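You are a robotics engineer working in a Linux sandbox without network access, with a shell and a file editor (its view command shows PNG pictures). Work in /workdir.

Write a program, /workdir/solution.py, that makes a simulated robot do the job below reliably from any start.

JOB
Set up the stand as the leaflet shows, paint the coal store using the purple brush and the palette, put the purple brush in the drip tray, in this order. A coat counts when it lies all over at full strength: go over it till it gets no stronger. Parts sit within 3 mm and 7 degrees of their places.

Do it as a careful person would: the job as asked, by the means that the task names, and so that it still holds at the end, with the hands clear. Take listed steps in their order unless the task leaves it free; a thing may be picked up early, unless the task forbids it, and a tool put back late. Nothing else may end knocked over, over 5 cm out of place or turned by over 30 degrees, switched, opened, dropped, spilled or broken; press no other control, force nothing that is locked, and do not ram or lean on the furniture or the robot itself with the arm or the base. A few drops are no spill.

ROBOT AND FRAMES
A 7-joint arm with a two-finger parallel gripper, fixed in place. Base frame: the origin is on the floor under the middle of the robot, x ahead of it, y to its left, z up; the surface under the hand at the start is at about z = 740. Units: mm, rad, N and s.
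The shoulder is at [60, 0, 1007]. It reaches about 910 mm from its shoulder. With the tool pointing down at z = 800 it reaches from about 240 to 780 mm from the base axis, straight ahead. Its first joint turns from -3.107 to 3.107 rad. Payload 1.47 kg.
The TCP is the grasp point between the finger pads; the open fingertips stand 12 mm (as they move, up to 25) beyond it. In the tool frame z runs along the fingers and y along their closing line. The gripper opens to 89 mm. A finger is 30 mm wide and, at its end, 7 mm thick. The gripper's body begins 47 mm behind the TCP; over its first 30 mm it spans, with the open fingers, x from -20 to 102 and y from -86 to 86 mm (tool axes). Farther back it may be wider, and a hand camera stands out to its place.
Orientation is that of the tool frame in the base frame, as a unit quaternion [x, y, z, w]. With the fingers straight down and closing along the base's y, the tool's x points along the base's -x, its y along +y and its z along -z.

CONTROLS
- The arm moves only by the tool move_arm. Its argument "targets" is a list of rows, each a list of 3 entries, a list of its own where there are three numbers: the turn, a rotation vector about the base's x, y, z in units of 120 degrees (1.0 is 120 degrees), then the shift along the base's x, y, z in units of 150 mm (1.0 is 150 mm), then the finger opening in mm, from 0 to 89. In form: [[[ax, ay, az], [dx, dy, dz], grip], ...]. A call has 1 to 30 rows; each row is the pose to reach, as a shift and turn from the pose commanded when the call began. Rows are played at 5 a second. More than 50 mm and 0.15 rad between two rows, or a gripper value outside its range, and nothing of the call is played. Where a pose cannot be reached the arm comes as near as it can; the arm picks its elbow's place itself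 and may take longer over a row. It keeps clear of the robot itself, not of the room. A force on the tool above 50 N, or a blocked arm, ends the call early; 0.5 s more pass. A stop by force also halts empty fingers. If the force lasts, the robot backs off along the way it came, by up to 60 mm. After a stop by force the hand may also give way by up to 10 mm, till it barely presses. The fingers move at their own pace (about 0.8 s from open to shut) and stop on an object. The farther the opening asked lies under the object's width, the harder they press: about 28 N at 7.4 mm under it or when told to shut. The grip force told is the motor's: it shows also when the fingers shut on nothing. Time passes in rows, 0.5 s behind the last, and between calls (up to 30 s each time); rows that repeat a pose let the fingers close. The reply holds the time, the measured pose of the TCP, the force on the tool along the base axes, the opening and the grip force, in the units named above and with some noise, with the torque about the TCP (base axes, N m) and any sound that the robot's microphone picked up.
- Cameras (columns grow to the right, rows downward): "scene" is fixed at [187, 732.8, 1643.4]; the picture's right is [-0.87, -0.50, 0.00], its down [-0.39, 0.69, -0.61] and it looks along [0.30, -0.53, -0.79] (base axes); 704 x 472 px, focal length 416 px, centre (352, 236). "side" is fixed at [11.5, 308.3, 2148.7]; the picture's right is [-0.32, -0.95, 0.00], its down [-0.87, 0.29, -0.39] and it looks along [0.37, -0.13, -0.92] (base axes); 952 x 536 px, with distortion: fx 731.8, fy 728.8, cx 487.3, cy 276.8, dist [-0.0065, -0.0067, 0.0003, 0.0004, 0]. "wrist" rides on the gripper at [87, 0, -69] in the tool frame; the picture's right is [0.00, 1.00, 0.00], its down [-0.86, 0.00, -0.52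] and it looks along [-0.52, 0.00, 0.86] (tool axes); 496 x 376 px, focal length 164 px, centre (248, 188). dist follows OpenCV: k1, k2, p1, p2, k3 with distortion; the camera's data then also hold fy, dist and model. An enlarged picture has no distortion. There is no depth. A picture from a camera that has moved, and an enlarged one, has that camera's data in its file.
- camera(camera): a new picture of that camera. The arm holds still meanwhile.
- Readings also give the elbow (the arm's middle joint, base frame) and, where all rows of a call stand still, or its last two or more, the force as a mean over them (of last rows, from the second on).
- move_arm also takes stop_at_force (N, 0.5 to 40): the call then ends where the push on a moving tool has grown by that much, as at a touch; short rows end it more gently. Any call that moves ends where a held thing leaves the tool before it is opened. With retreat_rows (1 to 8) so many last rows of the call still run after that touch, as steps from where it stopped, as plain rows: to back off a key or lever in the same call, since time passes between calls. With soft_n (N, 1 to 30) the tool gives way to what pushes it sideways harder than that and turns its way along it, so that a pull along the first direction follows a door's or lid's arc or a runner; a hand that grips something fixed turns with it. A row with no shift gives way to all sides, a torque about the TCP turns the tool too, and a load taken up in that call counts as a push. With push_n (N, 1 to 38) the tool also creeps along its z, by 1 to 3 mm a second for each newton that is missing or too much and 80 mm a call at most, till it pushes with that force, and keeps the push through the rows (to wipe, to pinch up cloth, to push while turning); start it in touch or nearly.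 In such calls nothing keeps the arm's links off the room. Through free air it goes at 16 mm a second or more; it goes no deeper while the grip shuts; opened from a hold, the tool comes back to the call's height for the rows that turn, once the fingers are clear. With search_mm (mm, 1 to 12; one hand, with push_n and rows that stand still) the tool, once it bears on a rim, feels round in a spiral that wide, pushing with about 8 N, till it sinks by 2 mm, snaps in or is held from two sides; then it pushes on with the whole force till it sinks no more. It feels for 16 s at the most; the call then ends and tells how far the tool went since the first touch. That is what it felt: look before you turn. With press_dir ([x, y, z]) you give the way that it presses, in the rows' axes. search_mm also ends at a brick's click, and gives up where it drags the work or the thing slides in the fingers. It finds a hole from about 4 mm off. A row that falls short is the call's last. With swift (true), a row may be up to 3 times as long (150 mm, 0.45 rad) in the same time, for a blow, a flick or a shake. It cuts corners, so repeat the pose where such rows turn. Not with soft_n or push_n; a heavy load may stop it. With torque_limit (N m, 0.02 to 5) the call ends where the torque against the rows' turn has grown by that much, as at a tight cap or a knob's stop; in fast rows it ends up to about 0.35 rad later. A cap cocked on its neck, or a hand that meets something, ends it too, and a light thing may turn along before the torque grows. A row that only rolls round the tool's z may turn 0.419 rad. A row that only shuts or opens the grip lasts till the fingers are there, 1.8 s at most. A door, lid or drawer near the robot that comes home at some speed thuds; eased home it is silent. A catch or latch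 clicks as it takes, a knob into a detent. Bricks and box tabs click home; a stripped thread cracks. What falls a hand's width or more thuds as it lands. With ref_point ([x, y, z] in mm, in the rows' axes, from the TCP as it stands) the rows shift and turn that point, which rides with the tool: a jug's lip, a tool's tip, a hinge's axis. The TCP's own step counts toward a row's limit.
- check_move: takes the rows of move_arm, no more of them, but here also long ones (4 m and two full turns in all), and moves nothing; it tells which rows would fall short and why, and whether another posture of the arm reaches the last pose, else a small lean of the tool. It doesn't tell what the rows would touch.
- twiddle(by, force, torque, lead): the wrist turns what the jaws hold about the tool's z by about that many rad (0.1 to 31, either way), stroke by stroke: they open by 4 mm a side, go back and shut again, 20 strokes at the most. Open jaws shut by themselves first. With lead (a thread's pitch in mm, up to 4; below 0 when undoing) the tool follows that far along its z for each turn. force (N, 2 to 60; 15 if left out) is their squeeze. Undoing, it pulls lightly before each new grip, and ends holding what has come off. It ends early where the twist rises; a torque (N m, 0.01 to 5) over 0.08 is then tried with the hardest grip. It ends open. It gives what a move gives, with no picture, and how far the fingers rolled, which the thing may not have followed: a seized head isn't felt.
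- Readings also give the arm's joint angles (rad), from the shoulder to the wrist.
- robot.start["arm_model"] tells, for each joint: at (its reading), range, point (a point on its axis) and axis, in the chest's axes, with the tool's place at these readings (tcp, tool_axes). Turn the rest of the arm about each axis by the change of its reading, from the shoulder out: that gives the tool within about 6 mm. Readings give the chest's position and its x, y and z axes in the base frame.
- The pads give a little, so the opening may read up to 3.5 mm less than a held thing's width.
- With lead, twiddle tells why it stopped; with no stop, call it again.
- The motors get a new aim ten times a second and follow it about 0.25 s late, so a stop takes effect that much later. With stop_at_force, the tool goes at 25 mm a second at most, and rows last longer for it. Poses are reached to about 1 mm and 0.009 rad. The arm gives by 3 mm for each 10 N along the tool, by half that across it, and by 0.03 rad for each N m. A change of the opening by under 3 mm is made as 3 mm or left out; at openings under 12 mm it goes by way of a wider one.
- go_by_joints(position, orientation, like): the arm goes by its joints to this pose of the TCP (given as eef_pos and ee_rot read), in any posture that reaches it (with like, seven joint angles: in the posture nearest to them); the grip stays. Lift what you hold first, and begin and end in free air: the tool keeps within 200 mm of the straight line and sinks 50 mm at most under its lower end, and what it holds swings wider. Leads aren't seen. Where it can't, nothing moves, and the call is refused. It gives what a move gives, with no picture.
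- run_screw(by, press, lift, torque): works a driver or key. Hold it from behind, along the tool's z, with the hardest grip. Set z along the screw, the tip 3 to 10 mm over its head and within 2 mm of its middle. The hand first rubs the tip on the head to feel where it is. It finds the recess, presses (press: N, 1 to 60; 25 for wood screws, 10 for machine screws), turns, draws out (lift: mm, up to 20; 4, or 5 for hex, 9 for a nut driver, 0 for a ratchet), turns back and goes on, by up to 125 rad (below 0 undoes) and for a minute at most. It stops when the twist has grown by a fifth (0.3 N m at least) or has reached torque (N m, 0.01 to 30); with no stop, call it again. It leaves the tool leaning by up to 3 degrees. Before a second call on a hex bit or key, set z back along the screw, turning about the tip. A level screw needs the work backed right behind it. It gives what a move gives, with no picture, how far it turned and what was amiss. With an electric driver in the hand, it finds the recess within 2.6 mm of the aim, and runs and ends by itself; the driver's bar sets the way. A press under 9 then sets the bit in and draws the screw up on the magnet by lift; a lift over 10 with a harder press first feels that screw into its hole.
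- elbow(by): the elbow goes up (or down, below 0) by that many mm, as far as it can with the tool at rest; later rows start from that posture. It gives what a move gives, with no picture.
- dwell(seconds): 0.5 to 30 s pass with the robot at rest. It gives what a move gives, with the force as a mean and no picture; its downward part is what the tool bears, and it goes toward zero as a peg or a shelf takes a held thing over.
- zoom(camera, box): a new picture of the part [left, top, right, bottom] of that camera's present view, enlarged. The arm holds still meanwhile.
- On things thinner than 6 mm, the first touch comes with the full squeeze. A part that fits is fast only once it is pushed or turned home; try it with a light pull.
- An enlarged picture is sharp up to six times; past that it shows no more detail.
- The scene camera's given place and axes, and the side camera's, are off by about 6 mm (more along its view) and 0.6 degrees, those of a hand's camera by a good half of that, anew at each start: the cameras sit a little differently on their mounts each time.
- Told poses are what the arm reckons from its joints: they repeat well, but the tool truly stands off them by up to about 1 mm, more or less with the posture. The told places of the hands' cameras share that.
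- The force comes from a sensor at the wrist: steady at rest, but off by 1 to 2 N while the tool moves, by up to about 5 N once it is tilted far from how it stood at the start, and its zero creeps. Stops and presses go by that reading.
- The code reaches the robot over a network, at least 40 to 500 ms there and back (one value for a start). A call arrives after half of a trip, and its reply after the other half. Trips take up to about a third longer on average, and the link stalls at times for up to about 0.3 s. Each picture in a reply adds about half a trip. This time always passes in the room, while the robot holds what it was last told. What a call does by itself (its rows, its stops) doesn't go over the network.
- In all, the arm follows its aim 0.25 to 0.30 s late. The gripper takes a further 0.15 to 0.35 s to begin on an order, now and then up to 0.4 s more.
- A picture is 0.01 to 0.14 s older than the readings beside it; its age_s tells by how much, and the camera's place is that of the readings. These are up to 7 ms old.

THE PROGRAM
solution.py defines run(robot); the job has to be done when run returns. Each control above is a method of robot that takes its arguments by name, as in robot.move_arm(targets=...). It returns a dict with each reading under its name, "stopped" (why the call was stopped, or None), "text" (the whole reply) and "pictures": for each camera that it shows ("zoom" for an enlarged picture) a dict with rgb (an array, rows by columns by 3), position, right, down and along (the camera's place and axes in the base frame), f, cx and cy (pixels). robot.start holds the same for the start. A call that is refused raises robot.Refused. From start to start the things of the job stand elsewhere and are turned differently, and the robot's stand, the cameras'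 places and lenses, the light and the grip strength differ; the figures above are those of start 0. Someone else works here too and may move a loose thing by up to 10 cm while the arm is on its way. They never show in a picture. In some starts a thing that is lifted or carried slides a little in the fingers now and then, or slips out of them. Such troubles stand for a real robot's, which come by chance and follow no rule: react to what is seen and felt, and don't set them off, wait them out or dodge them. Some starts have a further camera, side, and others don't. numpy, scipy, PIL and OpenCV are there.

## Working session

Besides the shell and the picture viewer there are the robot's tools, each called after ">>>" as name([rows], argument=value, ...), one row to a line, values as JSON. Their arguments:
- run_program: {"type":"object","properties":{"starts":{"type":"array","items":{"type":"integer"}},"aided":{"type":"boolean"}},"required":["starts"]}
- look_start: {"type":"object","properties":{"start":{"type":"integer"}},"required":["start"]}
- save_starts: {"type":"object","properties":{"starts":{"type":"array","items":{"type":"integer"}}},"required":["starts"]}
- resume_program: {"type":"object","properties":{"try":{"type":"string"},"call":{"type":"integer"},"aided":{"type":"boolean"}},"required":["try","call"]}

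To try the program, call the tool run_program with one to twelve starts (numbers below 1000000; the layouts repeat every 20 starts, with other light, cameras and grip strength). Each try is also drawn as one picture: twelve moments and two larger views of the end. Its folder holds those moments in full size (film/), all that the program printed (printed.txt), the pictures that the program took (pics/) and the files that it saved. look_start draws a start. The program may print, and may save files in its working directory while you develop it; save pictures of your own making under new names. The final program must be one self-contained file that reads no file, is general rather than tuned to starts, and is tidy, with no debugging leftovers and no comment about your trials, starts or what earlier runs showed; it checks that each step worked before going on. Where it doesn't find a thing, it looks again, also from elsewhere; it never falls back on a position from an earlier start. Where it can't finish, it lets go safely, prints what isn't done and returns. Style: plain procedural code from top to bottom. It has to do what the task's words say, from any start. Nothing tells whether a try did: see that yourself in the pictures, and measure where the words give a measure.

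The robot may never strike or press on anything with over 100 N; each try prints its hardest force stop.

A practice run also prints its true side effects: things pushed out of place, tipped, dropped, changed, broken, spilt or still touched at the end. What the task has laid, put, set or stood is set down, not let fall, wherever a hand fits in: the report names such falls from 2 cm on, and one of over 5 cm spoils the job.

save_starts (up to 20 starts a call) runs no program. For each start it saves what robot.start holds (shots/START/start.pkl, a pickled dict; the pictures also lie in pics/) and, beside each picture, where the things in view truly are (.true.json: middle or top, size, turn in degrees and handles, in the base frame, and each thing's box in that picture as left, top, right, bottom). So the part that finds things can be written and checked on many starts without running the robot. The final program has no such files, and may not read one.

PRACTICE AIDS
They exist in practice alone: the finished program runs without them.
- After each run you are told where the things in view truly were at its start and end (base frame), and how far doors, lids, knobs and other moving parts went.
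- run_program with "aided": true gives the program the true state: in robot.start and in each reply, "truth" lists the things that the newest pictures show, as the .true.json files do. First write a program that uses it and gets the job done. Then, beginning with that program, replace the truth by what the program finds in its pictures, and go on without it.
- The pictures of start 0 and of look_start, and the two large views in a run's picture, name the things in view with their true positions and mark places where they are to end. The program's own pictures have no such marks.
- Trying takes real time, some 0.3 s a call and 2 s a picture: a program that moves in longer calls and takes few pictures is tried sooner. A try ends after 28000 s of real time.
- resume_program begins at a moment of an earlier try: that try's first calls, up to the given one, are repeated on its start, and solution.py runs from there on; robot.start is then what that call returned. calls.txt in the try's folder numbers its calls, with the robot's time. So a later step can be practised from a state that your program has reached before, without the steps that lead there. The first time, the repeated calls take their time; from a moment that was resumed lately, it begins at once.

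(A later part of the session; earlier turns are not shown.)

```bash
cd /workdir && cat dev/p2_stand.py dev/p3_parts.py
```

```text
# ---------------------------------------------------------------- finding the stand

def overhead(target, height, sideways=0, tilts=(10, 20, 30, 40, 0)):
    """A reachable pose and posture with the hand's camera over a point, or as near as it gets."""
    heading = bearing_from_shoulder(target)
    out = pose(rz=heading)[:3, 0]
    goals = []
    for back, tilt in product((0, -40, 40, -80, 80, 130, 180, 240, 300), tilts):
        T = pose(rz=heading) @ pose(ry=-tilt) @ hand(sideways)
        T[:3, 3] = target + [0, 0, height] - back * out - (T @ NOMINAL_CAMERA)[:3, 3]
        goals.append(T)
    q, ok = inverse(goals)
    if not ok.any():
        raise Trouble("no pose to look from")
    return goals[ok.argmax()], q[ok.argmax()]


def stand_guesses(pics):
    """Places where something of the stand's colour and size lies, the likeliest first."""
    xs = np.arange(-1000, 1000, 5.0)
    guesses = []
    for pic in pics:
        image, valid = plan_view(pic, pose(z=TABLE_Z), xs, xs, STAND_TOP)
        colour = log_colour(image)
        colour -= np.median(colour[valid], axis=0)
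        wood = (valid & (colour[..., 2] < -0.16) & (colour[..., 1] > -0.03) & (colour[..., 0] > -0.3)).astype(np.float32)
        for yaw in range(0, 180, 5):
            kernel = np.zeros((81, 81), np.float32)
            for w, d, value in ((350, 200, -1.0), (304, 156, 1.0)):
                cv2.fillConvexPoly(kernel, np.int32(apply(pose(rz=yaw), oblong(w, d, 0))[:, :2] / 5 + 40.5), value)
            _, score, _, (i, j) = cv2.minMaxLoc(cv2.filter2D(wood, -1, kernel) / (kernel > 0).sum())
            guesses.append((score, xs[i], xs[j], yaw))
    distinct = []
    for score, x, y, yaw in sorted(guesses, reverse=True):
        if score > 0.25 and all(norm(T[:2, 3] - [x, y]) > 80 for T in distinct):
            distinct.append(pose(x, y, TABLE_Z, rz=yaw))
    return distinct[:3]


def find_stand():
    pics = [picture(raw, S.mount if name == "wrist" else None) for name, raw in S.robot.start["pictures"].items()]
    for heading in (None, 0, 50, -50, 100, -100):
        if heading is not None:
            swing(*overhead(apply(pose(rz=heading), [550, 0, TABLE_Z]), 460))
            pics = [zoom(248, 188, 1)]
        for guess in stand_guesses(pics):
            swing(*overhead(guess[:3, 3], 420))
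            pic = photo(apply(guess, STAND.solids[0]), 70)
            guess = min(stand_guesses([pic]) or [guess], key=lambda T: norm((T - guess)[:3, 3]))
            fits = [fit(STAND, guess @ pose(rz=yaw), [pic], (18, 18, 4, 0, 0, 7)) for yaw in (0, 180)]
            S.stand, share = max(fits, key=lambda found: found[1])
            note("stand", [round(f[1], 2) for f in fits], S.stand[:3, 3], bearing(S.stand[:, 0]))
            if share > 0.6:
                return
    raise Trouble("the stand was not found")


def calibrate():
    """Find how the camera really sits on the hand, from views of the stand all round."""
    pics, poses = [], []
    for sideways, tilt, x in ((-140, 10, 0), (-70, -20, 60), (0, 25, 0), (70, -20, -60), (140, 10, 0)):
        goal, q = overhead(apply(S.stand, [x, -70, 0]), 330, sideways, (tilt, tilt + 10, tilt + 20, tilt + 30))
        swing(goal, q)
        pic = photo(apply(S.stand, STAND.solids[0]), 15)
        T, share = fit(STAND, S.stand, [pic], (12, 12, 6, 0, 0, 2))
        note("calibration view", share, T[:3, 3])
        if share > 0.5:
            pics.append(pic)
            poses.append(T)
    if len(pics) < 3:
        raise Trouble("the stand cannot be seen well enough")
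    for reach in (3, 2):
        marks = []
        for pic, T in zip(pics, poses):
            points, uv, normals = seen_edges(STAND, T, pic)
            offsets, weights = edge_offsets(pic, uv, normals, reach)
            marks.append((apply(inv(T), points), uv + offsets[:, None] * normals, normals * weights[:, None]))

        def misfit(x):
            stand = S.stand @ pose(*x[6:9], rz=x[9])
            rows = [[(stand[2, 3] - TABLE_Z) * 2]]
            for pic, (points, uv, normals) in zip(pics, marks):
                pic.frame = pic.tool @ S.mount @ pose(*x[:6])
                rows.append(((project(pic, apply(stand, points)) - uv) * normals).sum(1))
            return np.concatenate(rows)

        x = least_squares(misfit, np.zeros(10), loss="soft_l1", f_scale=0.4).x
        note("calibration", x, np.median(abs(misfit(x))))
        misfit(x)
        S.mount, S.stand = S.mount @ pose(*x[:6]), S.stand @ pose(*x[6:9], rz=x[9])
        poses = [S.stand] * len(pics)
    note("mount", S.mount[:3, 3], turn_of(inv(NOMINAL_CAMERA) @ S.mount), "stand", S.stand[:3, 3], bearing(S.stand[:, 0]))
    return pics


def survey(spots):
    """Pictures of the table from high over several spots of the stand's frame."""
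    pics = []
    for x, y in spots:
        swing(*overhead(apply(S.stand, [x, y, 0]), 420))
        pics += [zoom(u, v, 2.1) for u in (140, 356) for v in (60, 200)]
    return pics


# ---------------------------------------------------------------- finding the parts

UPRIGHT = np.eye(4)
RACK_Z = 16  # of a brush on its rack
XS, YS = np.arange(-480, 560, 1.5), np.arange(-290, 300, 1.5)  # the part of the table that is searched
TILTS = (0, 15, -15, 30, -30, 45, -45, 56, 66, -56, 120, 135, -135)


def resting(shape, rx=0, ry=0):
    """A shape turned so and lying on the plane z = 0, its middle over the origin."""
    T = pose(rx=rx, ry=ry) @ pose(z=-shape.corners[:, 2].max() / 2)
    return raised(T, -apply(T, shape.corners)[:, 2].min())


def part(name, shape, level, probe, colour, place=None, period=0, grips=(), grip_z=0, sinks=0,
         falls=(), flank=None, tilts=TILTS):
    """A loose thing.

    level: the height of its outline; probe, colour: points on its top and their colour against the
    stand's wood; place: where its foot belongs in the stand's frame; period: the turn after which it
    looks the same (0 if round); grips: (heading, width) pairs; sinks: how deep its socket is;
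    falls: the turns about x and y after which it may lie, showing the colour flank;
    tilts: how the hand may lean against it.
    """
    radius, height = shape.corners[:, :2].max(0).min() / 2, shape.corners[:, 2].max()
    return SimpleNamespace(**locals(), T=None, home=None, done=False, dropped=False, doubted=False,
                           rests=[UPRIGHT] * (shape is not BRUSH) + [resting(shape, *turn) for turn in falls],
                           core=np.vstack([ring(radius, z, n=6) for z in np.array([0.1, 0.15, 0.4, 0.65, 0.7, 0.8, 0.9]) * min(height, 118)]))


def all_round(width):
    return [(heading, width) for heading in range(0, 360, 15)]


def four_ways(w, d):
    return [(0, d), (180, d), (90, w), (270, w)]


def brush(name, colour, place, grip_z, headings, tilts):
    return part(name, BRUSH, 0, ring(2, 20), colour, place, 0, [(heading, 9.5) for heading in headings], grip_z, 18, [(0, 90)], None, tilts)


def list_things():
    """The parts, in the leaflet's steps, and the other things of the job."""
    side, end, over = (0, 90), (90, 0), (0, 180)
    pots = [part(f"{name} pot", POT, 69, ring(7, 70), colour, (x, 50, 8), 0, all_round(34), 42, 14, [side, over])
            for name, x, colour in (("brown", -90, (-0.91, 0.34, 0.09)), ("red", -30, (-0.52, 0.66, -0.02)),
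                                    ("cream", 30, (0.27, -0.14, 0.15)), ("grey", 90, (-0.16, -0.18, 0.37)))]
    sponge = part("sponge", SPONGE, 29, ring(6, 30), (-0.26, -0.48, -0.62), (-134, 50, 14), 180, four_ways(20, 32), 20, 8, [side, end])
    cups = [part("thimble cup", CUP, 26, ring(13, 24), (-0.75, -0.69, 0.31), (-126, y, 14), 0, all_round(29), 20, 8,
                 [(0, 85), over], (-0.2, -0.67, 0.36)) for y in (-10, -56)]
    S.palette = part("palette", PALETTE, 16, ring(9, 18), (-0.55, 0.66, -0.29), (62, -32, 16), 180, four_ways(42, 52), 10, 6,
                     [side, end, over], (-0.55, 0.2, 0.05))
    beaker = part("beaker", BEAKER, 48, ring(20.5, 48), (0.2, -0.19, 0.34), (-62, -32, 12), 0, all_round(44), 38, 10, [side, over])
    handle = part("handle", HANDLE, 46, ring(12, 48), (-0.13, 0.05, 0.01), (0, -44, 5), 90, all_round(34), 40, 17, [side], (-0.2, 0.08, -0.1))
    cradle = part("cradle", CRADLE, 14, ring(17, 10), (-0.78, -0.07, 0.32), (0, -44, 53), 180, four_ways(54, 68), 7, 9, [side, end, over])
    S.store = part("coal store", STORE, 50, ring(12, 58), (-0.75, -0.16, 0.43), (0, -44, 63), 360, four_ways(49, 60), 45, 4,
                   [(0, 88), end, (0, 144)], (-1.4, 0.35, 0.05))
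    brushes = [brush("red brush", (-0.55, 1.15, 0.15), (130, y, 4), 74, (0, 12, -12, 168, 180, 192), (-40, -48, -56, 58, 66, 90))
               for y in (8, -48)]
    S.steps = [pots, [sponge, *cups, S.palette, beaker, handle], [cradle], [S.store], brushes]
    S.parts = sum(S.steps, [])
    S.brush = brush("purple brush", (-0.28, 0.4, 1.1), None, 58, (0, 12, -12), (105, 110, 115, 90))
    S.tray = part("drip tray", TRAY, 12, ring(12, 4), (0.37, -0.19, 0.33), period=180)
    S.things = [*S.parts, S.brush, S.tray]


def stands(T):
    return T[2, 2] > 0.8


def looks(item, T):
    """Points of a part that rests as at T, and the colours that may be seen at them from above."""
    if stands(T):
        return apply(T, item.probe), item.colour
    return apply(T, item.core), np.linspace(item.flank or item.colour, item.colour, 4)[:3]


def colour_at(pics, points, blockers=()):
    """The colour of some points in the pictures that show them, leaving out glare."""
    seen = []
    for pic in pics:
        uv = project(pic, points)
        keep = in_view(pic, uv) & ~hidden(points, pic.frame[:3, 3], [*pic.blockers, *blockers], 1)
        seen.append(log_colour(sample(pic.rgb, uv[None])[0, keep]))
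    seen = np.vstack(seen)
    return np.median(seen[seen[:, 0] <= np.quantile(seen[:, 0], 0.6)], axis=0) if len(seen) else np.full(3, 9.0)


def colour_gap(seen, expected):
    weights = np.float32([0.4, 1, 1])
    return np.min([norm((seen - np.float32(S.wood + colour)) * weights, axis=-1) / (0.6 + norm(colour * weights))
                   for colour in np.unique(np.atleast_2d(expected), axis=0)], axis=0)


def layer(pics, xs, ys, z):
    """The edges and the colours that the pictures agree on at one height."""
    field, colour, count = (np.zeros((len(ys), len(xs), k), np.float32) for k in (2, 3, 1))
    for pic in pics:
        image, valid = plan_view(pic, S.stand, xs, ys, z)
        x, y, w, h = cv2.boundingRect(valid.astype(np.uint8))
        if w:
            box = np.s_[y:y + h, x:x + w]
            field[box] += edge_field(image[box], 0.7) * valid[box][..., None]
            colour[box] += image[box] * valid[box][..., None]
            count[box] += valid[box][..., None]
    return field / (count + 0.5), log_colour(colour / np.maximum(count, 1))


def standing_guesses(item, pics, xs=XS, ys=YS):
    """The poses on the table where a thing's outline and colour fit the pictures best."""
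    field, colour = layer(pics, xs, ys, item.level)
    step, edges = xs[1] - xs[0], item.shape.edges
    edges = edges[(abs(edges[:, 2] - item.level) < 2.5) & (abs(edges[:, 5]) < np.where(edges[:, 12] > 0, 0.6, 0.03))]
    half = int(norm(edges[:, :2], axis=1).max() / step) + 2

    def spread_over(image, points, weights):
        kernel = np.zeros((2 * half + 1,) * 2, np.float32)
        np.add.at(kernel, tuple(np.rint(points[:, 1::-1] / step + half).astype(int).T), weights / len(points))
        return cv2.filter2D(np.ascontiguousarray(image), -1, kernel, borderType=cv2.BORDER_CONSTANT)

    yaws = range(-20, 21) if item.shape is LEAFLET else range(0, 180, 3) if item.period > 90 else [0]
    scores = np.array([sum(spread_over(field[..., k], apply(pose(rz=yaw), edges[:, :3]), doubled(apply(pose(rz=yaw + 90), edges[:, 3:6]))[:, k])
                           for k in (0, 1)) for yaw in yaws])
    score = scores.max(0) - np.maximum(colour_gap(spread_over(colour, item.probe, 1), item.colour) - 0.08, 0)
    for _ in range(3):
        _, best, _, (i, j) = cv2.minMaxLoc(score)
        if best > 0.1:
            yield S.stand @ pose(xs[i], ys[j], rz=yaws[scores[:, j, i].argmax()])
        cv2.circle(score, (i, j), int(20 / step), -1, -1)


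def fallen_guesses(item, pics):
    """The poses, in any rest and at any height, that fit best where the table has changed since the first look,
    each with how far its score lags behind the best."""
    levels = np.arange(0, 100, 5)
    field, colour = map(np.array, zip(*[layer(pics, XS, YS, z) for z in levels]))
    change = colour - [layer(S.first_look, XS, YS, z)[1] for z in levels]
    change = np.minimum(norm(change - np.median(change[2], axis=(0, 1)), axis=-1) / 0.25, 1)
    field = field.reshape(-1, 2)

    def cells(points):
        return np.rint(points / [XS[1] - XS[0], YS[1] - YS[0], 5]).astype(int) @ [1, len(XS), len(XS) * len(YS)]

    found = []
    for rest in item.rests:
        E = item.shape.edges
        up = E[:, 6:9] @ rest[2, :3] > 0.01, E[:, 9:12] @ rest[2, :3] > 0.01
        E = E[np.where(E[:, 12] > 0, up[0] | up[1], up[0] != up[1]) & (abs(E[:, 3:6] @ rest[2, :3]) < 0.7)]
        E = E[apply(rest, E[:, :3])[:, 2] > middle(item, rest)[2] - 3]
        E = E[::len(E) // 60 + 1]
        merit = (0.5 * change - np.clip(colour_gap(colour, looks(item, rest)[1]) - 0.1, 0, 0.5)).ravel()
        for support in (0, 11, STAND_TOP):
            z = middle(item, rest)[2] + support
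            j, i = np.nonzero(cv2.blur(change[round(z / 5)], (9, 9)) > 0.5)
            i, j = i[(i + j) % 2 == 0], j[(i + j) % 2 == 0]
            spots = (j * len(XS) + i)[:, None]
            for yaw in range(0, 360, round(350 / item.height) if item.period or abs(rest[2, 2]) < 0.9 else 360)[:len(spots)]:
                T = pose(z=support, rz=yaw) @ rest
                across = apply(pose(rz=90), E[:, 3:6] @ T[:3, :3].T)[:, :2]
                directions = doubled(across / norm(across, axis=1, keepdims=True)).astype(np.float32)
                score = np.einsum("pnk,nk->p", field.take(spots + cells(apply(T, E[:, :3])), 0, mode="clip"), directions) / len(E)
                score += merit.take(spots + cells(looks(item, T)[0]), mode="clip").mean(1)
                for _ in range(3):
                    k = score.argmax()
                    found.append((score[k], S.stand @ pose(XS[i[k]], YS[j[k]]) @ T))
                    score[np.hypot(i - i[k], j - j[k]) < 20] = -1
    guesses, ends = [], [[0, 0, 0], [0, 0, item.height]]
    for score, T in sorted(found, key=lambda entry: -entry[0]):
        if len(guesses) < 10 and all(abs(apply(T - U, ends)).max() > 9 for _, U in guesses) and is_free(item, T):
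            guesses.append((score, T))
    return [(score - guesses[0][0], T) for score, T in guesses]


def best_views(pics, shape, T, count=4):
    """The pictures that show the most of a shape, and show it largest."""
    worth = [len(seen_edges(shape, T, pic)[0]) * (pic.f / norm((pic.frame - T)[:3, 3])) ** 0.5 for pic in pics]
    return [pics[i] for i in np.argsort(worth)[::-1][:count] if worth[i] > 0]


def others(item):
    return [other for other in S.things if other is not item and other.T is not None]


def middle(item, T):
    return apply(T, [0, 0, item.height / 2])


def blockers_of(item, near):
    """The solids that may hide something near a point."""
    return [planes for other in others(item) if norm(middle(other, other.T)[:2] - near[:2]) < 150
            for planes in placed_planes(other.shape, other.T)] + placed_planes(STAND, raised(S.stand, -1))


def refit(item, T, pics, dropped, reach):
    """Fit a part that rests near T. One that was dropped may lean on something."""
    pics, blockers = best_views(pics, item.shape, T), blockers_of(item, T[:3, 3])
    if abs(T[2, 2]) < 0.9:
        about, spread = pose(*middle(item, T), rz=bearing(T[:, 2])), [3 * reach, reach, 0.7, 0, 0.5, reach * 100 / item.height]
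    else:
        about, spread = T, [reach, reach, 0.7, 0, 0, 0 if not item.period else 45 if item.period == 90 else 1.5 * reach]
    level = fit(item.shape, T, pics, spread, about, blockers)
    if not dropped:
        return level
    spread[2:5] = 1.5 * reach, 3 * reach * (item.period > 90 or about is T), 3 * reach
    askew = fit(item.shape, level[0], pics, spread, pose(*middle(item, level[0]), rz=bearing(about[:, 0])), blockers)
    return askew if askew[1] > level[1] + 0.06 else level


def likeness(item, T, pics, dropped, reach=4):
    """A part fitted near T, and how well edges and colour agree that it is there."""
    T, share = refit(item, T, pics, dropped, reach)
    probe, expected = looks(item, T)
    return T, share - 1.5 * max(0, colour_gap(colour_at(pics, probe, blockers_of(item, T[:3, 3])), expected) - 0.12)


def is_free(item, T):
    """Whether no other thing is known to be at this place."""
    points = apply(T, item.core)
    return not any(((points @ planes[:, :3].T + planes[:, 3]).max(1) < 2).mean() > 0.1
                   for other in others(item) for planes in placed_planes(other.shape, other.T))


def racked_guesses(item, pics):
    """A brush on its rack is a bar of its handle's colour, with the bright ferrule and the tan bristles beyond one end."""
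    colour = layer(pics, XS, YS, RACK_Z - 2)[1]

    def along(T, z0, z1):
        points = apply(T, np.linspace([0, 0, z0], [0, 0, z1]))
        return sample(colour, (points[None, :, :2] - [XS[0], YS[0]]) / (XS[1] - XS[0]))[0].mean(0)

    count, labels = cv2.connectedComponents((colour_gap(colour, item.colour) < 0.25).astype(np.uint8))
    for label in range(1, count):
        j, i = np.nonzero(labels == label)
        (x, y), size, angle = cv2.minAreaRect(np.c_[XS[i], YS[j]].astype(np.float32))
        if 90 < max(size) < 125 and min(size) < 16:
            ways = [pose(x, y, RACK_Z, rz=angle + 90 * (size[1] > size[0]) + flip) @ pose(-55.7, ry=90) for flip in (0, 180)]
            yield S.stand @ max(ways, key=lambda T: along(T, 116, 132) @ [1, 0, 1] - along(T, 138, 145)[2])


def at_home(item, T):
    return norm((T - item.home)[:3, 3]) < 15


def edges_in_sight(item, T, pics):
    blockers = blockers_of(item, T[:3, 3])
    return max((len(seen_edges(item.shape, T, pic, blockers)[0]) for pic in best_views(pics, item.shape, T)), default=0)


def pick_guess(item, pics, guesses, dropped, least=0.42):
    """Of the guesses that fit, the one that explains the most edges: that evidence, its pose, and dropped."""
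    best = 0, None, False
    for bonus, guess in guesses:
        if is_free(item, guess):
            T, score = likeness(item, guess, pics, dropped)
            evidence = (score + bonus - 0.2) * edges_in_sight(item, T, pics)
            note("  candidate", item.name, dropped, score, apply(inv(S.stand), middle(item, T)), np.degrees(np.arccos(T[2, 2].clip(-1, 1))).round(), evidence, bonus)
            if score > least and evidence > best[0]:
                best = evidence, T, dropped
    return best


def locate(item, pics):
    """Look for a thing in the pictures, as things are laid out and, after the first look, also as it may have fallen."""
    if item.shape is BRUSH:
        guesses = [(0.5, T) for T in racked_guesses(item, pics) if item.home is None or at_home(item, T)]
        best = pick_guess(item, pics, guesses, False, 0.2)
        item.home = best[1] if item.home is None else item.home
    else:
        best = pick_guess(item, pics, [(0.08, T) for T in standing_guesses(item, pics)], False)
    if pics is not S.first_look and item is not S.tray:
        places = [(0, S.stand @ pose(*twin.place)) for twin in S.parts if twin.shape is item.shape]
        best = max(best, pick_guess(item, pics, fallen_guesses(item, pics) + places, True), key=lambda found: found[0])
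    _, item.T, item.dropped = best


def located(item):
    if item.T is None:
        raise Trouble(f"the {item.name} was not found")
    return item


def find_leaflet(pics):
    board = part("leaflet", LEAFLET, 15, ring(10, 16, y=20), (0.35, -0.17, 0.3))
    guesses = standing_guesses(board, pics, np.arange(-400, 400, 1.5), np.arange(90, 300, 1.5))
    fits = [fit(LEAFLET, T, best_views(pics, LEAFLET, T, 6), (25, 3, 0, 0, 0, 1)) for T in guesses]
    if not fits:
        raise Trouble("the leaflet was not found")
    S.leaflet = max(fits, key=lambda found: found[1])[0]
```

```bash
cd /workdir && cat dev/p4_room.py dev/p6_paint.py dev/p7_run.py
```

```text
# ---------------------------------------------------------------- keeping clear

MARGINS = (1, 3, 6, 12, 24)
MAP_CORNER, MAP_CELL, MAP_SIZE = np.array([-700, -500]), 2, (550, 700)
NEIGHBOURS = [block(300, 204, 0, 28, -492, 31), block(230, 150, 0, 50, -580, -155), block(44, 32, 0, 35, -417, -109),
              block(32, 20, 0, 24, -416, -181), block(70, 50, 0, 16, 418, -112), apply(pose(-590, 165), LEAFLET.solids[0])]


def map_room(without=None):
    """Height maps of all that is on the table, one for each margin to be kept."""
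    to_stand = inv(S.stand)
    board = apply(to_stand @ S.leaflet, LEAFLET.solids[0] * [1.03, 1, 1] - [0, 4, 0])
    racks = [apply(to_stand @ item.home, block(32, 64, z - 5, z + 5, 11)) for item in S.things if item.home is not None for z in (33, 102)]
    solids = STAND.solids + racks + NEIGHBOURS + [board]
    solids += [apply(to_stand @ other.T, solid) for other in others(without) for solid in other.shape.solids]
    heights = np.zeros(MAP_SIZE, np.float32)
    for corners in solids:
        mask = np.zeros(MAP_SIZE, np.uint8)
        cv2.fillConvexPoly(mask, cv2.convexHull(np.int32((corners[:, :2] - MAP_CORNER) / MAP_CELL * 16)), 1, shift=4)
        j, i = np.nonzero(mask)
        tops = ConvexHull(corners).equations
        tops = tops[tops[:, 2] > 0.4]
        z = (-(np.c_[i, j] * MAP_CELL + MAP_CORNER) @ tops[:, :2].T - tops[:, 3]) / tops[:, 2]
        heights[j, i] = np.maximum(heights[j, i], np.minimum(z.min(1), corners[:, 2].max()))
    S.maps = [cv2.dilate(heights, cv2.getStructuringElement(cv2.MORPH_ELLIPSE, (margin // MAP_CELL * 2 + 1,) * 2))
              for margin in MARGINS]


@lru_cache(None)
def hand_points(opening):
    """Points all over the hand, its camera and the wrist, in the tool's frame."""
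    points = []
    camera, wrist = block(86, 52, -135, -47, 62), turned((48, -300), (48, -150), n=12)
    socket = np.vstack([block(70, 70, -170, -95, -36), oblong(42, 70, -46)])
    for corners in gripper_solids(opening) + [camera, socket, wrist]:
        step = 4 if corners[:, 2].max() > 0 else 9
        grid = np.array(list(product(*[np.linspace(a, b, int((b - a) / step) + 2) for a, b in zip(corners.min(0), corners.max(0))])))
        planes = ConvexHull(corners).equations
        depth = (grid @ planes[:, :3].T + planes[:, 3]).max(1)
        points += [grid[(depth < 0.01) & (depth > -0.8 * step)], make_shape([corners], step=step).edges[:, :3], corners]
    return np.vstack(points)


def moving_points():
    """Points all over the hand and what it holds, in the tool's frame."""
    if S.held is None:
        return hand_points(int(S.grip))
    return np.vstack([hand_points(int(S.width)), apply(S.hold, S.held.shape.edges[::3, :3])])


def room(poses, points, above=1.0):
    """For each pose, how many of the margins these points keep while they stay so far above things."""
    P = apply(inv(S.stand) @ np.reshape(poses, (-1, 4, 4)), points)
    i, j = np.moveaxis(np.clip(np.rint((P[..., :2] - MAP_CORNER) / MAP_CELL).astype(int), 0, np.flip(MAP_SIZE) - 1), -1, 0)
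    return sum((P[..., 2] - heights[j, i]).min(1) > above for heights in S.maps)


def arm_is_clear(q):
    """For each posture, whether the wrist and the forearm stay off all that is on the table."""
    pivots = forward(q)[2]
    balls = np.tile(np.eye(4), (5, len(q), 1, 1))
    balls[..., :3, 3] = np.linspace(pivots[:, 4], (pivots[:, 4] + pivots[:, 3]) / 2, 5)
    return room(balls, turned((52, 0), (37, -37), (0, -52), n=8)).reshape(5, -1).min(0) >= 4


def polar(T, q):
    """A tool pose as bearing, reach, height, the hand's heading against the bearing, and its lean."""
    beta = bearing_from_shoulder(T[:3, 3])
    R = pose(rz=-beta) @ T @ pose(rx=180)
    heading = bearing([R[0, 0] + R[1, 1], R[1, 0] - R[0, 1]])
    heading += 360 * round((-np.degrees(q[6]) - heading) / 360)
    return np.r_[beta, norm(T[:2, 3] - S.pivots[0, :2]), T[2, 3], heading, turn_of(pose(rz=-heading) @ R)[:2]]


def from_polar(rows):
    return np.array([pose(*S.pivots[0, :2], rz=beta) @ pose(reach, 0, z, rz=heading) @ pose(rx=lean_x, ry=lean_y) @ pose(rx=180)
                     for beta, reach, z, heading, lean_x, lean_y in rows])


def arc(a, b, step, turn):
    """Poses from one polar pose to another, at most a step and a turn apart."""
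    rough = from_polar(np.linspace(a, b, 13))
    need = max(norm(np.diff(rough[:, :3, 3], axis=0), axis=1).max() / step, norm(turn_of(rough[1:] @ inv(rough[:-1])), axis=1).max() / turn)
    return from_polar(np.linspace(a, b, int(12 * need) + 2))


def way_up(p, q, height):
    """From a polar pose to a height: straight up as far as the arm gets, then drawn in as far as it has to be."""
    top = np.r_[p[:2], max(p[2], height), p[3:]]
    straight, drawn_in = np.linspace(top, p, 9), np.linspace(top, top - [0, 240, 0, 0, 0, 0], 9)
    ok = inverse(from_polar([*straight, *drawn_in]), q)[1].reshape(2, 9)
    ok[:, -1] = True
    return straight[ok[0].argmax()], drawn_in[ok[1].argmax()]


def find_way(goal, q, points):
    """The lowest free way from here to a pose, as polar poses. The hand is drawn in or levelled only if it has to be."""
    start, end = polar(S.tool, S.joints), polar(goal, q)
    for lean, height in product((1, 0), np.arange(min(start[2], end[2]), TABLE_Z + 450, 15)):
        (up, a), (down, b) = way_up(start, S.joints, height), way_up(end, q, height)
        for reach in (1000, 640, 540, 440):
            stops = start, up, *[np.r_[p[0], min(p[1], reach), p[2:4], lean * p[4:]] for p in (a, b)], down, end
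            across = np.vstack([arc(p, r, 12, 6) for p, r in zip(stops[1:4], stops[2:5])])
            if room(across, points, 15).min() >= 4:
                postures, ok = inverse(across[::3], np.linspace(S.joints, q, len(across))[::3])
                if ok[1:].all() and arm_is_clear(postures).all():
                    return stops
    raise Trouble("there is no free way for the hand")


def travel(goal):
    """Go to a pose: up, over all that is in the way, and down."""
    points = moving_points()
    if S.held is not None:  # it may slide down in the fingers
        points = np.vstack([points, apply(inv(S.tool) @ raised(S.tool @ S.hold, -15), S.held.shape.edges[::3, :3])])
    q = inverse(goal)[0][0]
    stops, path = find_way(goal, q, points), []
    for p, r in zip(stops, stops[1:]):
        if abs(p - r).max() > 0.01:
            leg = list(arc(p, r, 40 if S.held is None else 30, 7.5))
            path += leg[1:] + leg[-1:]
    for k in range(0, len(path), 12):
        stopped = play([(turn_of(T @ inv(S.tool)), (T - S.tool)[:3, 3]) for T in path[k:k + 12]])
        if stopped:
            raise Trouble(stopped)
        if abs(S.joints[2]) > 0.9:
            note("   elbow before", S.joints, S.reply["elbow"], S.tool[:3, 3])
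            read(S.robot.elbow(by=200))
            note("   elbow after ", S.joints, S.reply["elbow"], S.tool[:3, 3], S.reply["text"][:200].replace("\n", " "))
    note("travel", len(path), "rows, height", stops[2][2] - TABLE_Z, "joints", S.joints, "planned", q)
    if norm((goal - S.tool)[:3, 3]) > 5:
        raise Trouble("the hand did not get there")


def rise():
    move(raised(S.tool, max(0, TABLE_Z + 280 - S.tool[2, 3])))


def straighten_arm():
    """Bring the arm back to its elbow-up posture, high over the table."""
    rise()
    swing(*overhead(apply(S.stand, [0, -100, 0]), 420))

# ---------------------------------------------------------------- painting

PAINT_TOP = 18  # of the paint on the palette
TRAY_FLOOR = 4
WALL = pose(y=-29.5, rx=90)  # in the store's frame: x to the right, y up, z out of the taped gable
STROKES = (42, 32.5, 23, 13.5)  # their heights on the gable


def brush_pose(frame, tip, heading, pitch):
    """The brush with its tip at a point of a frame, pointing along heading and down by pitch."""
    return frame @ pose(*tip, rz=heading) @ pose(ry=90 + pitch) @ pose(z=-150)


def on_wall(x, z, depth):
    """The brush at the gable. Strokes run square to the stand, which keeps the store from turning."""
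    foot = (inv(S.stand) @ S.store.T @ WALL)[:3, 3]
    return brush_pose(S.stand, foot + [x, depth, z], 90, 15)


def easiest(places, lift):
    """Of several places for the held thing, the one that is easiest for the arm."""
    costs = posture_costs(np.array(places) @ inv(S.hold), hand_points(int(S.width)), lift) + 0.05 * np.arange(len(places))
    note("easiest", costs)
    if np.isinf(costs.min()):
        raise Trouble(f"the {S.held.name} cannot be brought there")
    return places[costs.argmin()]


def plan_painting(item):
    map_room(item)
    return plan(item, [on_wall(0, min(STROKES), 0)])


def take_brush():
    if S.held is None:
        take(S.brush, make_ready(located(S.brush), plan_painting))
        move(raised(S.tool, 50))
        check_hold()


def bristles_are_red():
    points = apply(S.tool @ S.hold, block(1, 3, 140, 146))
    colour = colour_at([photo(points, 25)], points) - S.wood
    note("bristles", colour)
    return colour[1] > 0.4


def load_brush():
    """Touch the paint on the palette till the bristles are red."""
    map_room()
    back = bearing((inv(S.palette.T) @ S.stand)[:, 1])
    place = easiest([brush_pose(S.palette.T, (0, 0, PAINT_TOP), back + turn, pitch) for pitch in (45, 35) for turn in (0, 10)], 30)
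    travel(raised(place, 20) @ inv(S.hold))
    for deeper in (1, 3, 5):
        check_hold()
        move(raised(place, 5) @ inv(S.hold), 10, stop_at_force=2)
        st = move(raised(place, -deeper) @ inv(S.hold), 0.4, stop_at_force=1)
        note('dip', st and st[:20], apply(inv(S.palette.T) @ S.tool @ S.hold, [0, 0, 150]), S.reply['wrist_force'])
        move(raised(place, 20) @ inv(S.hold))
        if bristles_are_red():
            return
    raise Trouble("the brush takes no paint")


def stroke(z, end, depth):
    """Brush from the gable's middle to both its sides and back, at one height."""
    travel(on_wall(0, z, -20) @ inv(S.hold))
    check_hold()
    across = np.r_[np.linspace(0, -end, 9), -end, np.linspace(-end, end, 17), end, np.linspace(end, 0, 9)]
    course = [(0, -10), (0, -5), (0, -2), (0, -0.5), *[(x, depth) for x in across], (0, -5), (0, -20), (0, -20)]
    for k in range(0, len(course), 30):
        stopped = play([(np.zeros(3), (on_wall(x, z, d) @ inv(S.hold) - S.tool)[:3, 3]) for x, d in course[k:k + 30]])
        if stopped:
            raise Trouble(stopped)


def wall_redness():
    """Measure where the store stands and, always from the same place, how red each square of the gable is."""
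    if S.view is None:
        if not (pic := look_at_gable(S.store.T)):
            raise Trouble("the coal store's gable cannot be seen")
        S.view = S.tool
    else:
        map_room()
        travel(S.view)
        pic = photo(apply(S.store.T, GABLE), 15)
    T = S.store.T
    S.store.T, share = fit(STORE, T, [pic], (1.5, 1.5, 0.5, 0.3, 0.3, 3), blockers=blockers_of(S.store, T[:3, 3]))
    note('store', share, (inv(T) @ S.store.T)[:3, 3], turn_of(inv(T) @ S.store.T))
    note_truth(S.store)
    if share < 0.35:
        S.store.T, S.store.done = None, False
        raise Trouble("the coal store is no longer in its place")
    image = plan_view(pic, S.store.T @ WALL, np.arange(-17, 17, 0.25), np.arange(11, 45, 0.25), 0)[0]
    debug_wall(pic)
    return log_colour(cv2.resize(image.astype(np.float32), (5, 5), interpolation=cv2.INTER_AREA))[..., 1]


def paint():
    """Give the gable coat after coat, till it is red all over and gets no stronger."""
    take_brush()
    redness, depth = wall_redness(), 1.2
    if S.bare is None:
        S.bare = redness
    for _ in range(5):
        for z, end in zip(STROKES, (16, -16, 16, -16)):
            load_brush()
            stroke(z, end, depth)
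        before, redness = redness, wall_redness()
        coat = redness - S.bare
        note("coat", np.median(coat), coat.min(), "gain", (redness - before).max(), "\n", coat[::-1])
        if coat.min() < max(0.12, 0.7 * np.median(coat)):
            depth += 0.5
        elif (redness - before).max() < 0.2 * np.median(coat):
            S.painted = True
            return
    raise Trouble("the coat does not come to full strength")


def lay_brush():
    """Lay the purple brush in the middle of the drip tray."""
    def place():
        map_room(S.tray)
        return easiest([S.tray.T @ pose(rz=turn) @ pose(z=TRAY_FLOOR + 5) @ S.brush.rests[0] for turn in (0, 180)], 70)

    def lies_there():
        return S.brush.T is not None and (abs(apply(inv(S.tray.T) @ S.brush.T, [[0, 0, 0], [0, 0, 150]])) < [86, 21, 13]).all()

    located(S.tray)
    if not lies_there():
        take_brush()
        goal = raised(place(), 70)
        map_room()
        travel(goal @ inv(S.hold))
        check_hold()
        confirm(S.tray, 8)
        set_down(raised(place(), -5))
        confirm(S.brush, 5)
    S.brush.done = lies_there()
    note("in tray", apply(inv(S.tray.T) @ S.brush.T, [[0, 0, 0], [0, 0, 150]]))
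    if not S.brush.done:
        raise Trouble("the purple brush does not lie in the tray")

# ---------------------------------------------------------------- the job

SURVEY = (-300, -120), (-200, 60), (-70, -130), (70, 60), (200, -120), (300, 40)


def get_ready(robot):
    S.robot, S.mount, S.grip, S.held = robot, NOMINAL_CAMERA, 89, None
    S.view, S.bare, S.painted = None, None, False
    read(robot.start)
    learn_arm(robot.start)
    list_things()
    find_stand()
    near = calibrate()
    S.first_look = pics = survey(SURVEY)
    S.wood = colour_at(pics, apply(S.stand, np.linspace([-140, -72, STAND_TOP], [140, -72, STAND_TOP])))
    find_leaflet(pics + near)
    for item in S.things:
        locate(item, pics)


def look_again(troubles):
    """Survey the table again, every other time from new places, and find what is not where it was."""
    rise()
    if S.held is None:
        fingers(89)
    pics = survey(np.add(SURVEY, apply(pose(rz=70 * troubles), [0 if troubles % 2 else 45, 0, 0])[:2]))
    for item in S.things:
        if item.T is not None and not item.done and likeness(item, item.T, pics, item.dropped)[1] < 0.42:
            note("gone?", item.name)
            item.T = None
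    for item in S.things:
        if item.T is None and item is not S.held:
            locate(item, pics)


def next_part(left):
    """Within a step the order is free: a fallen part is cleared away first, and one that is hard to get at
    waits till others have made room."""
    efforts = []
    left = sorted(left, key=lambda item: not item.dropped)
    for item in left:
        effort = 0 if len(left) == 1 else np.inf if item.T is None else plan_seating(item).cost
        efforts.append(effort if effort < 7 or item.T is None else min(effort, plan_fetching(item).cost, 99))
        if efforts[-1] < (99 if item.dropped else 7):
            return located(item)
    return located(left[np.argmin(efforts)])


def put_in_place(item):
    way = make_ready(item, plan_store if item is S.store else plan_seating)
    take(item, way)
    seat(item, way.place)
    if item is S.store and (pic := look_at_gable(item.T)) and not is_tape(pic, item.T):
        item.done = False
        raise Trouble("the taped gable is not at the front")


def next_step():
    for step in S.steps:
        if left := [item for item in step if not item.done]:
            return put_in_place(next_part(left))
    lay_brush() if S.painted else paint()


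def work():
    """Take step after step. After a trouble, get clear, see where things are now, and go on from there."""
    troubles = 0
    for _ in range(50):
        try:
            checkpoint(troubles)
            if any(item.T is None and item is not S.held for item in S.things):
                look_again(troubles)
            next_step()
            troubles = 0
        except Trouble as trouble:
            note("TROUBLE", trouble)
            troubles += 1
            if troubles == 7:
                raise
            if S.held is not S.brush or troubles > 1 or not S.store.done:
                get_clear()
        if S.brush.done:
            return rise()
    raise Trouble("too much went wrong")


def run(robot):
    try:
        get_ready(robot)
        work()
    except Trouble as trouble:
        left = [f"put the {item.name} in place" for item in S.parts if not item.done]
        left += ["paint the gable"] * (not S.painted) + ["lay the purple brush in the tray"] * (not S.brush.done)
        print(f"Stopped, as {trouble}. Not done: {', '.join(left)}.")
        note("GAVE UP", trouble)
        if S.held is not None:
            get_clear()
        rise()
```

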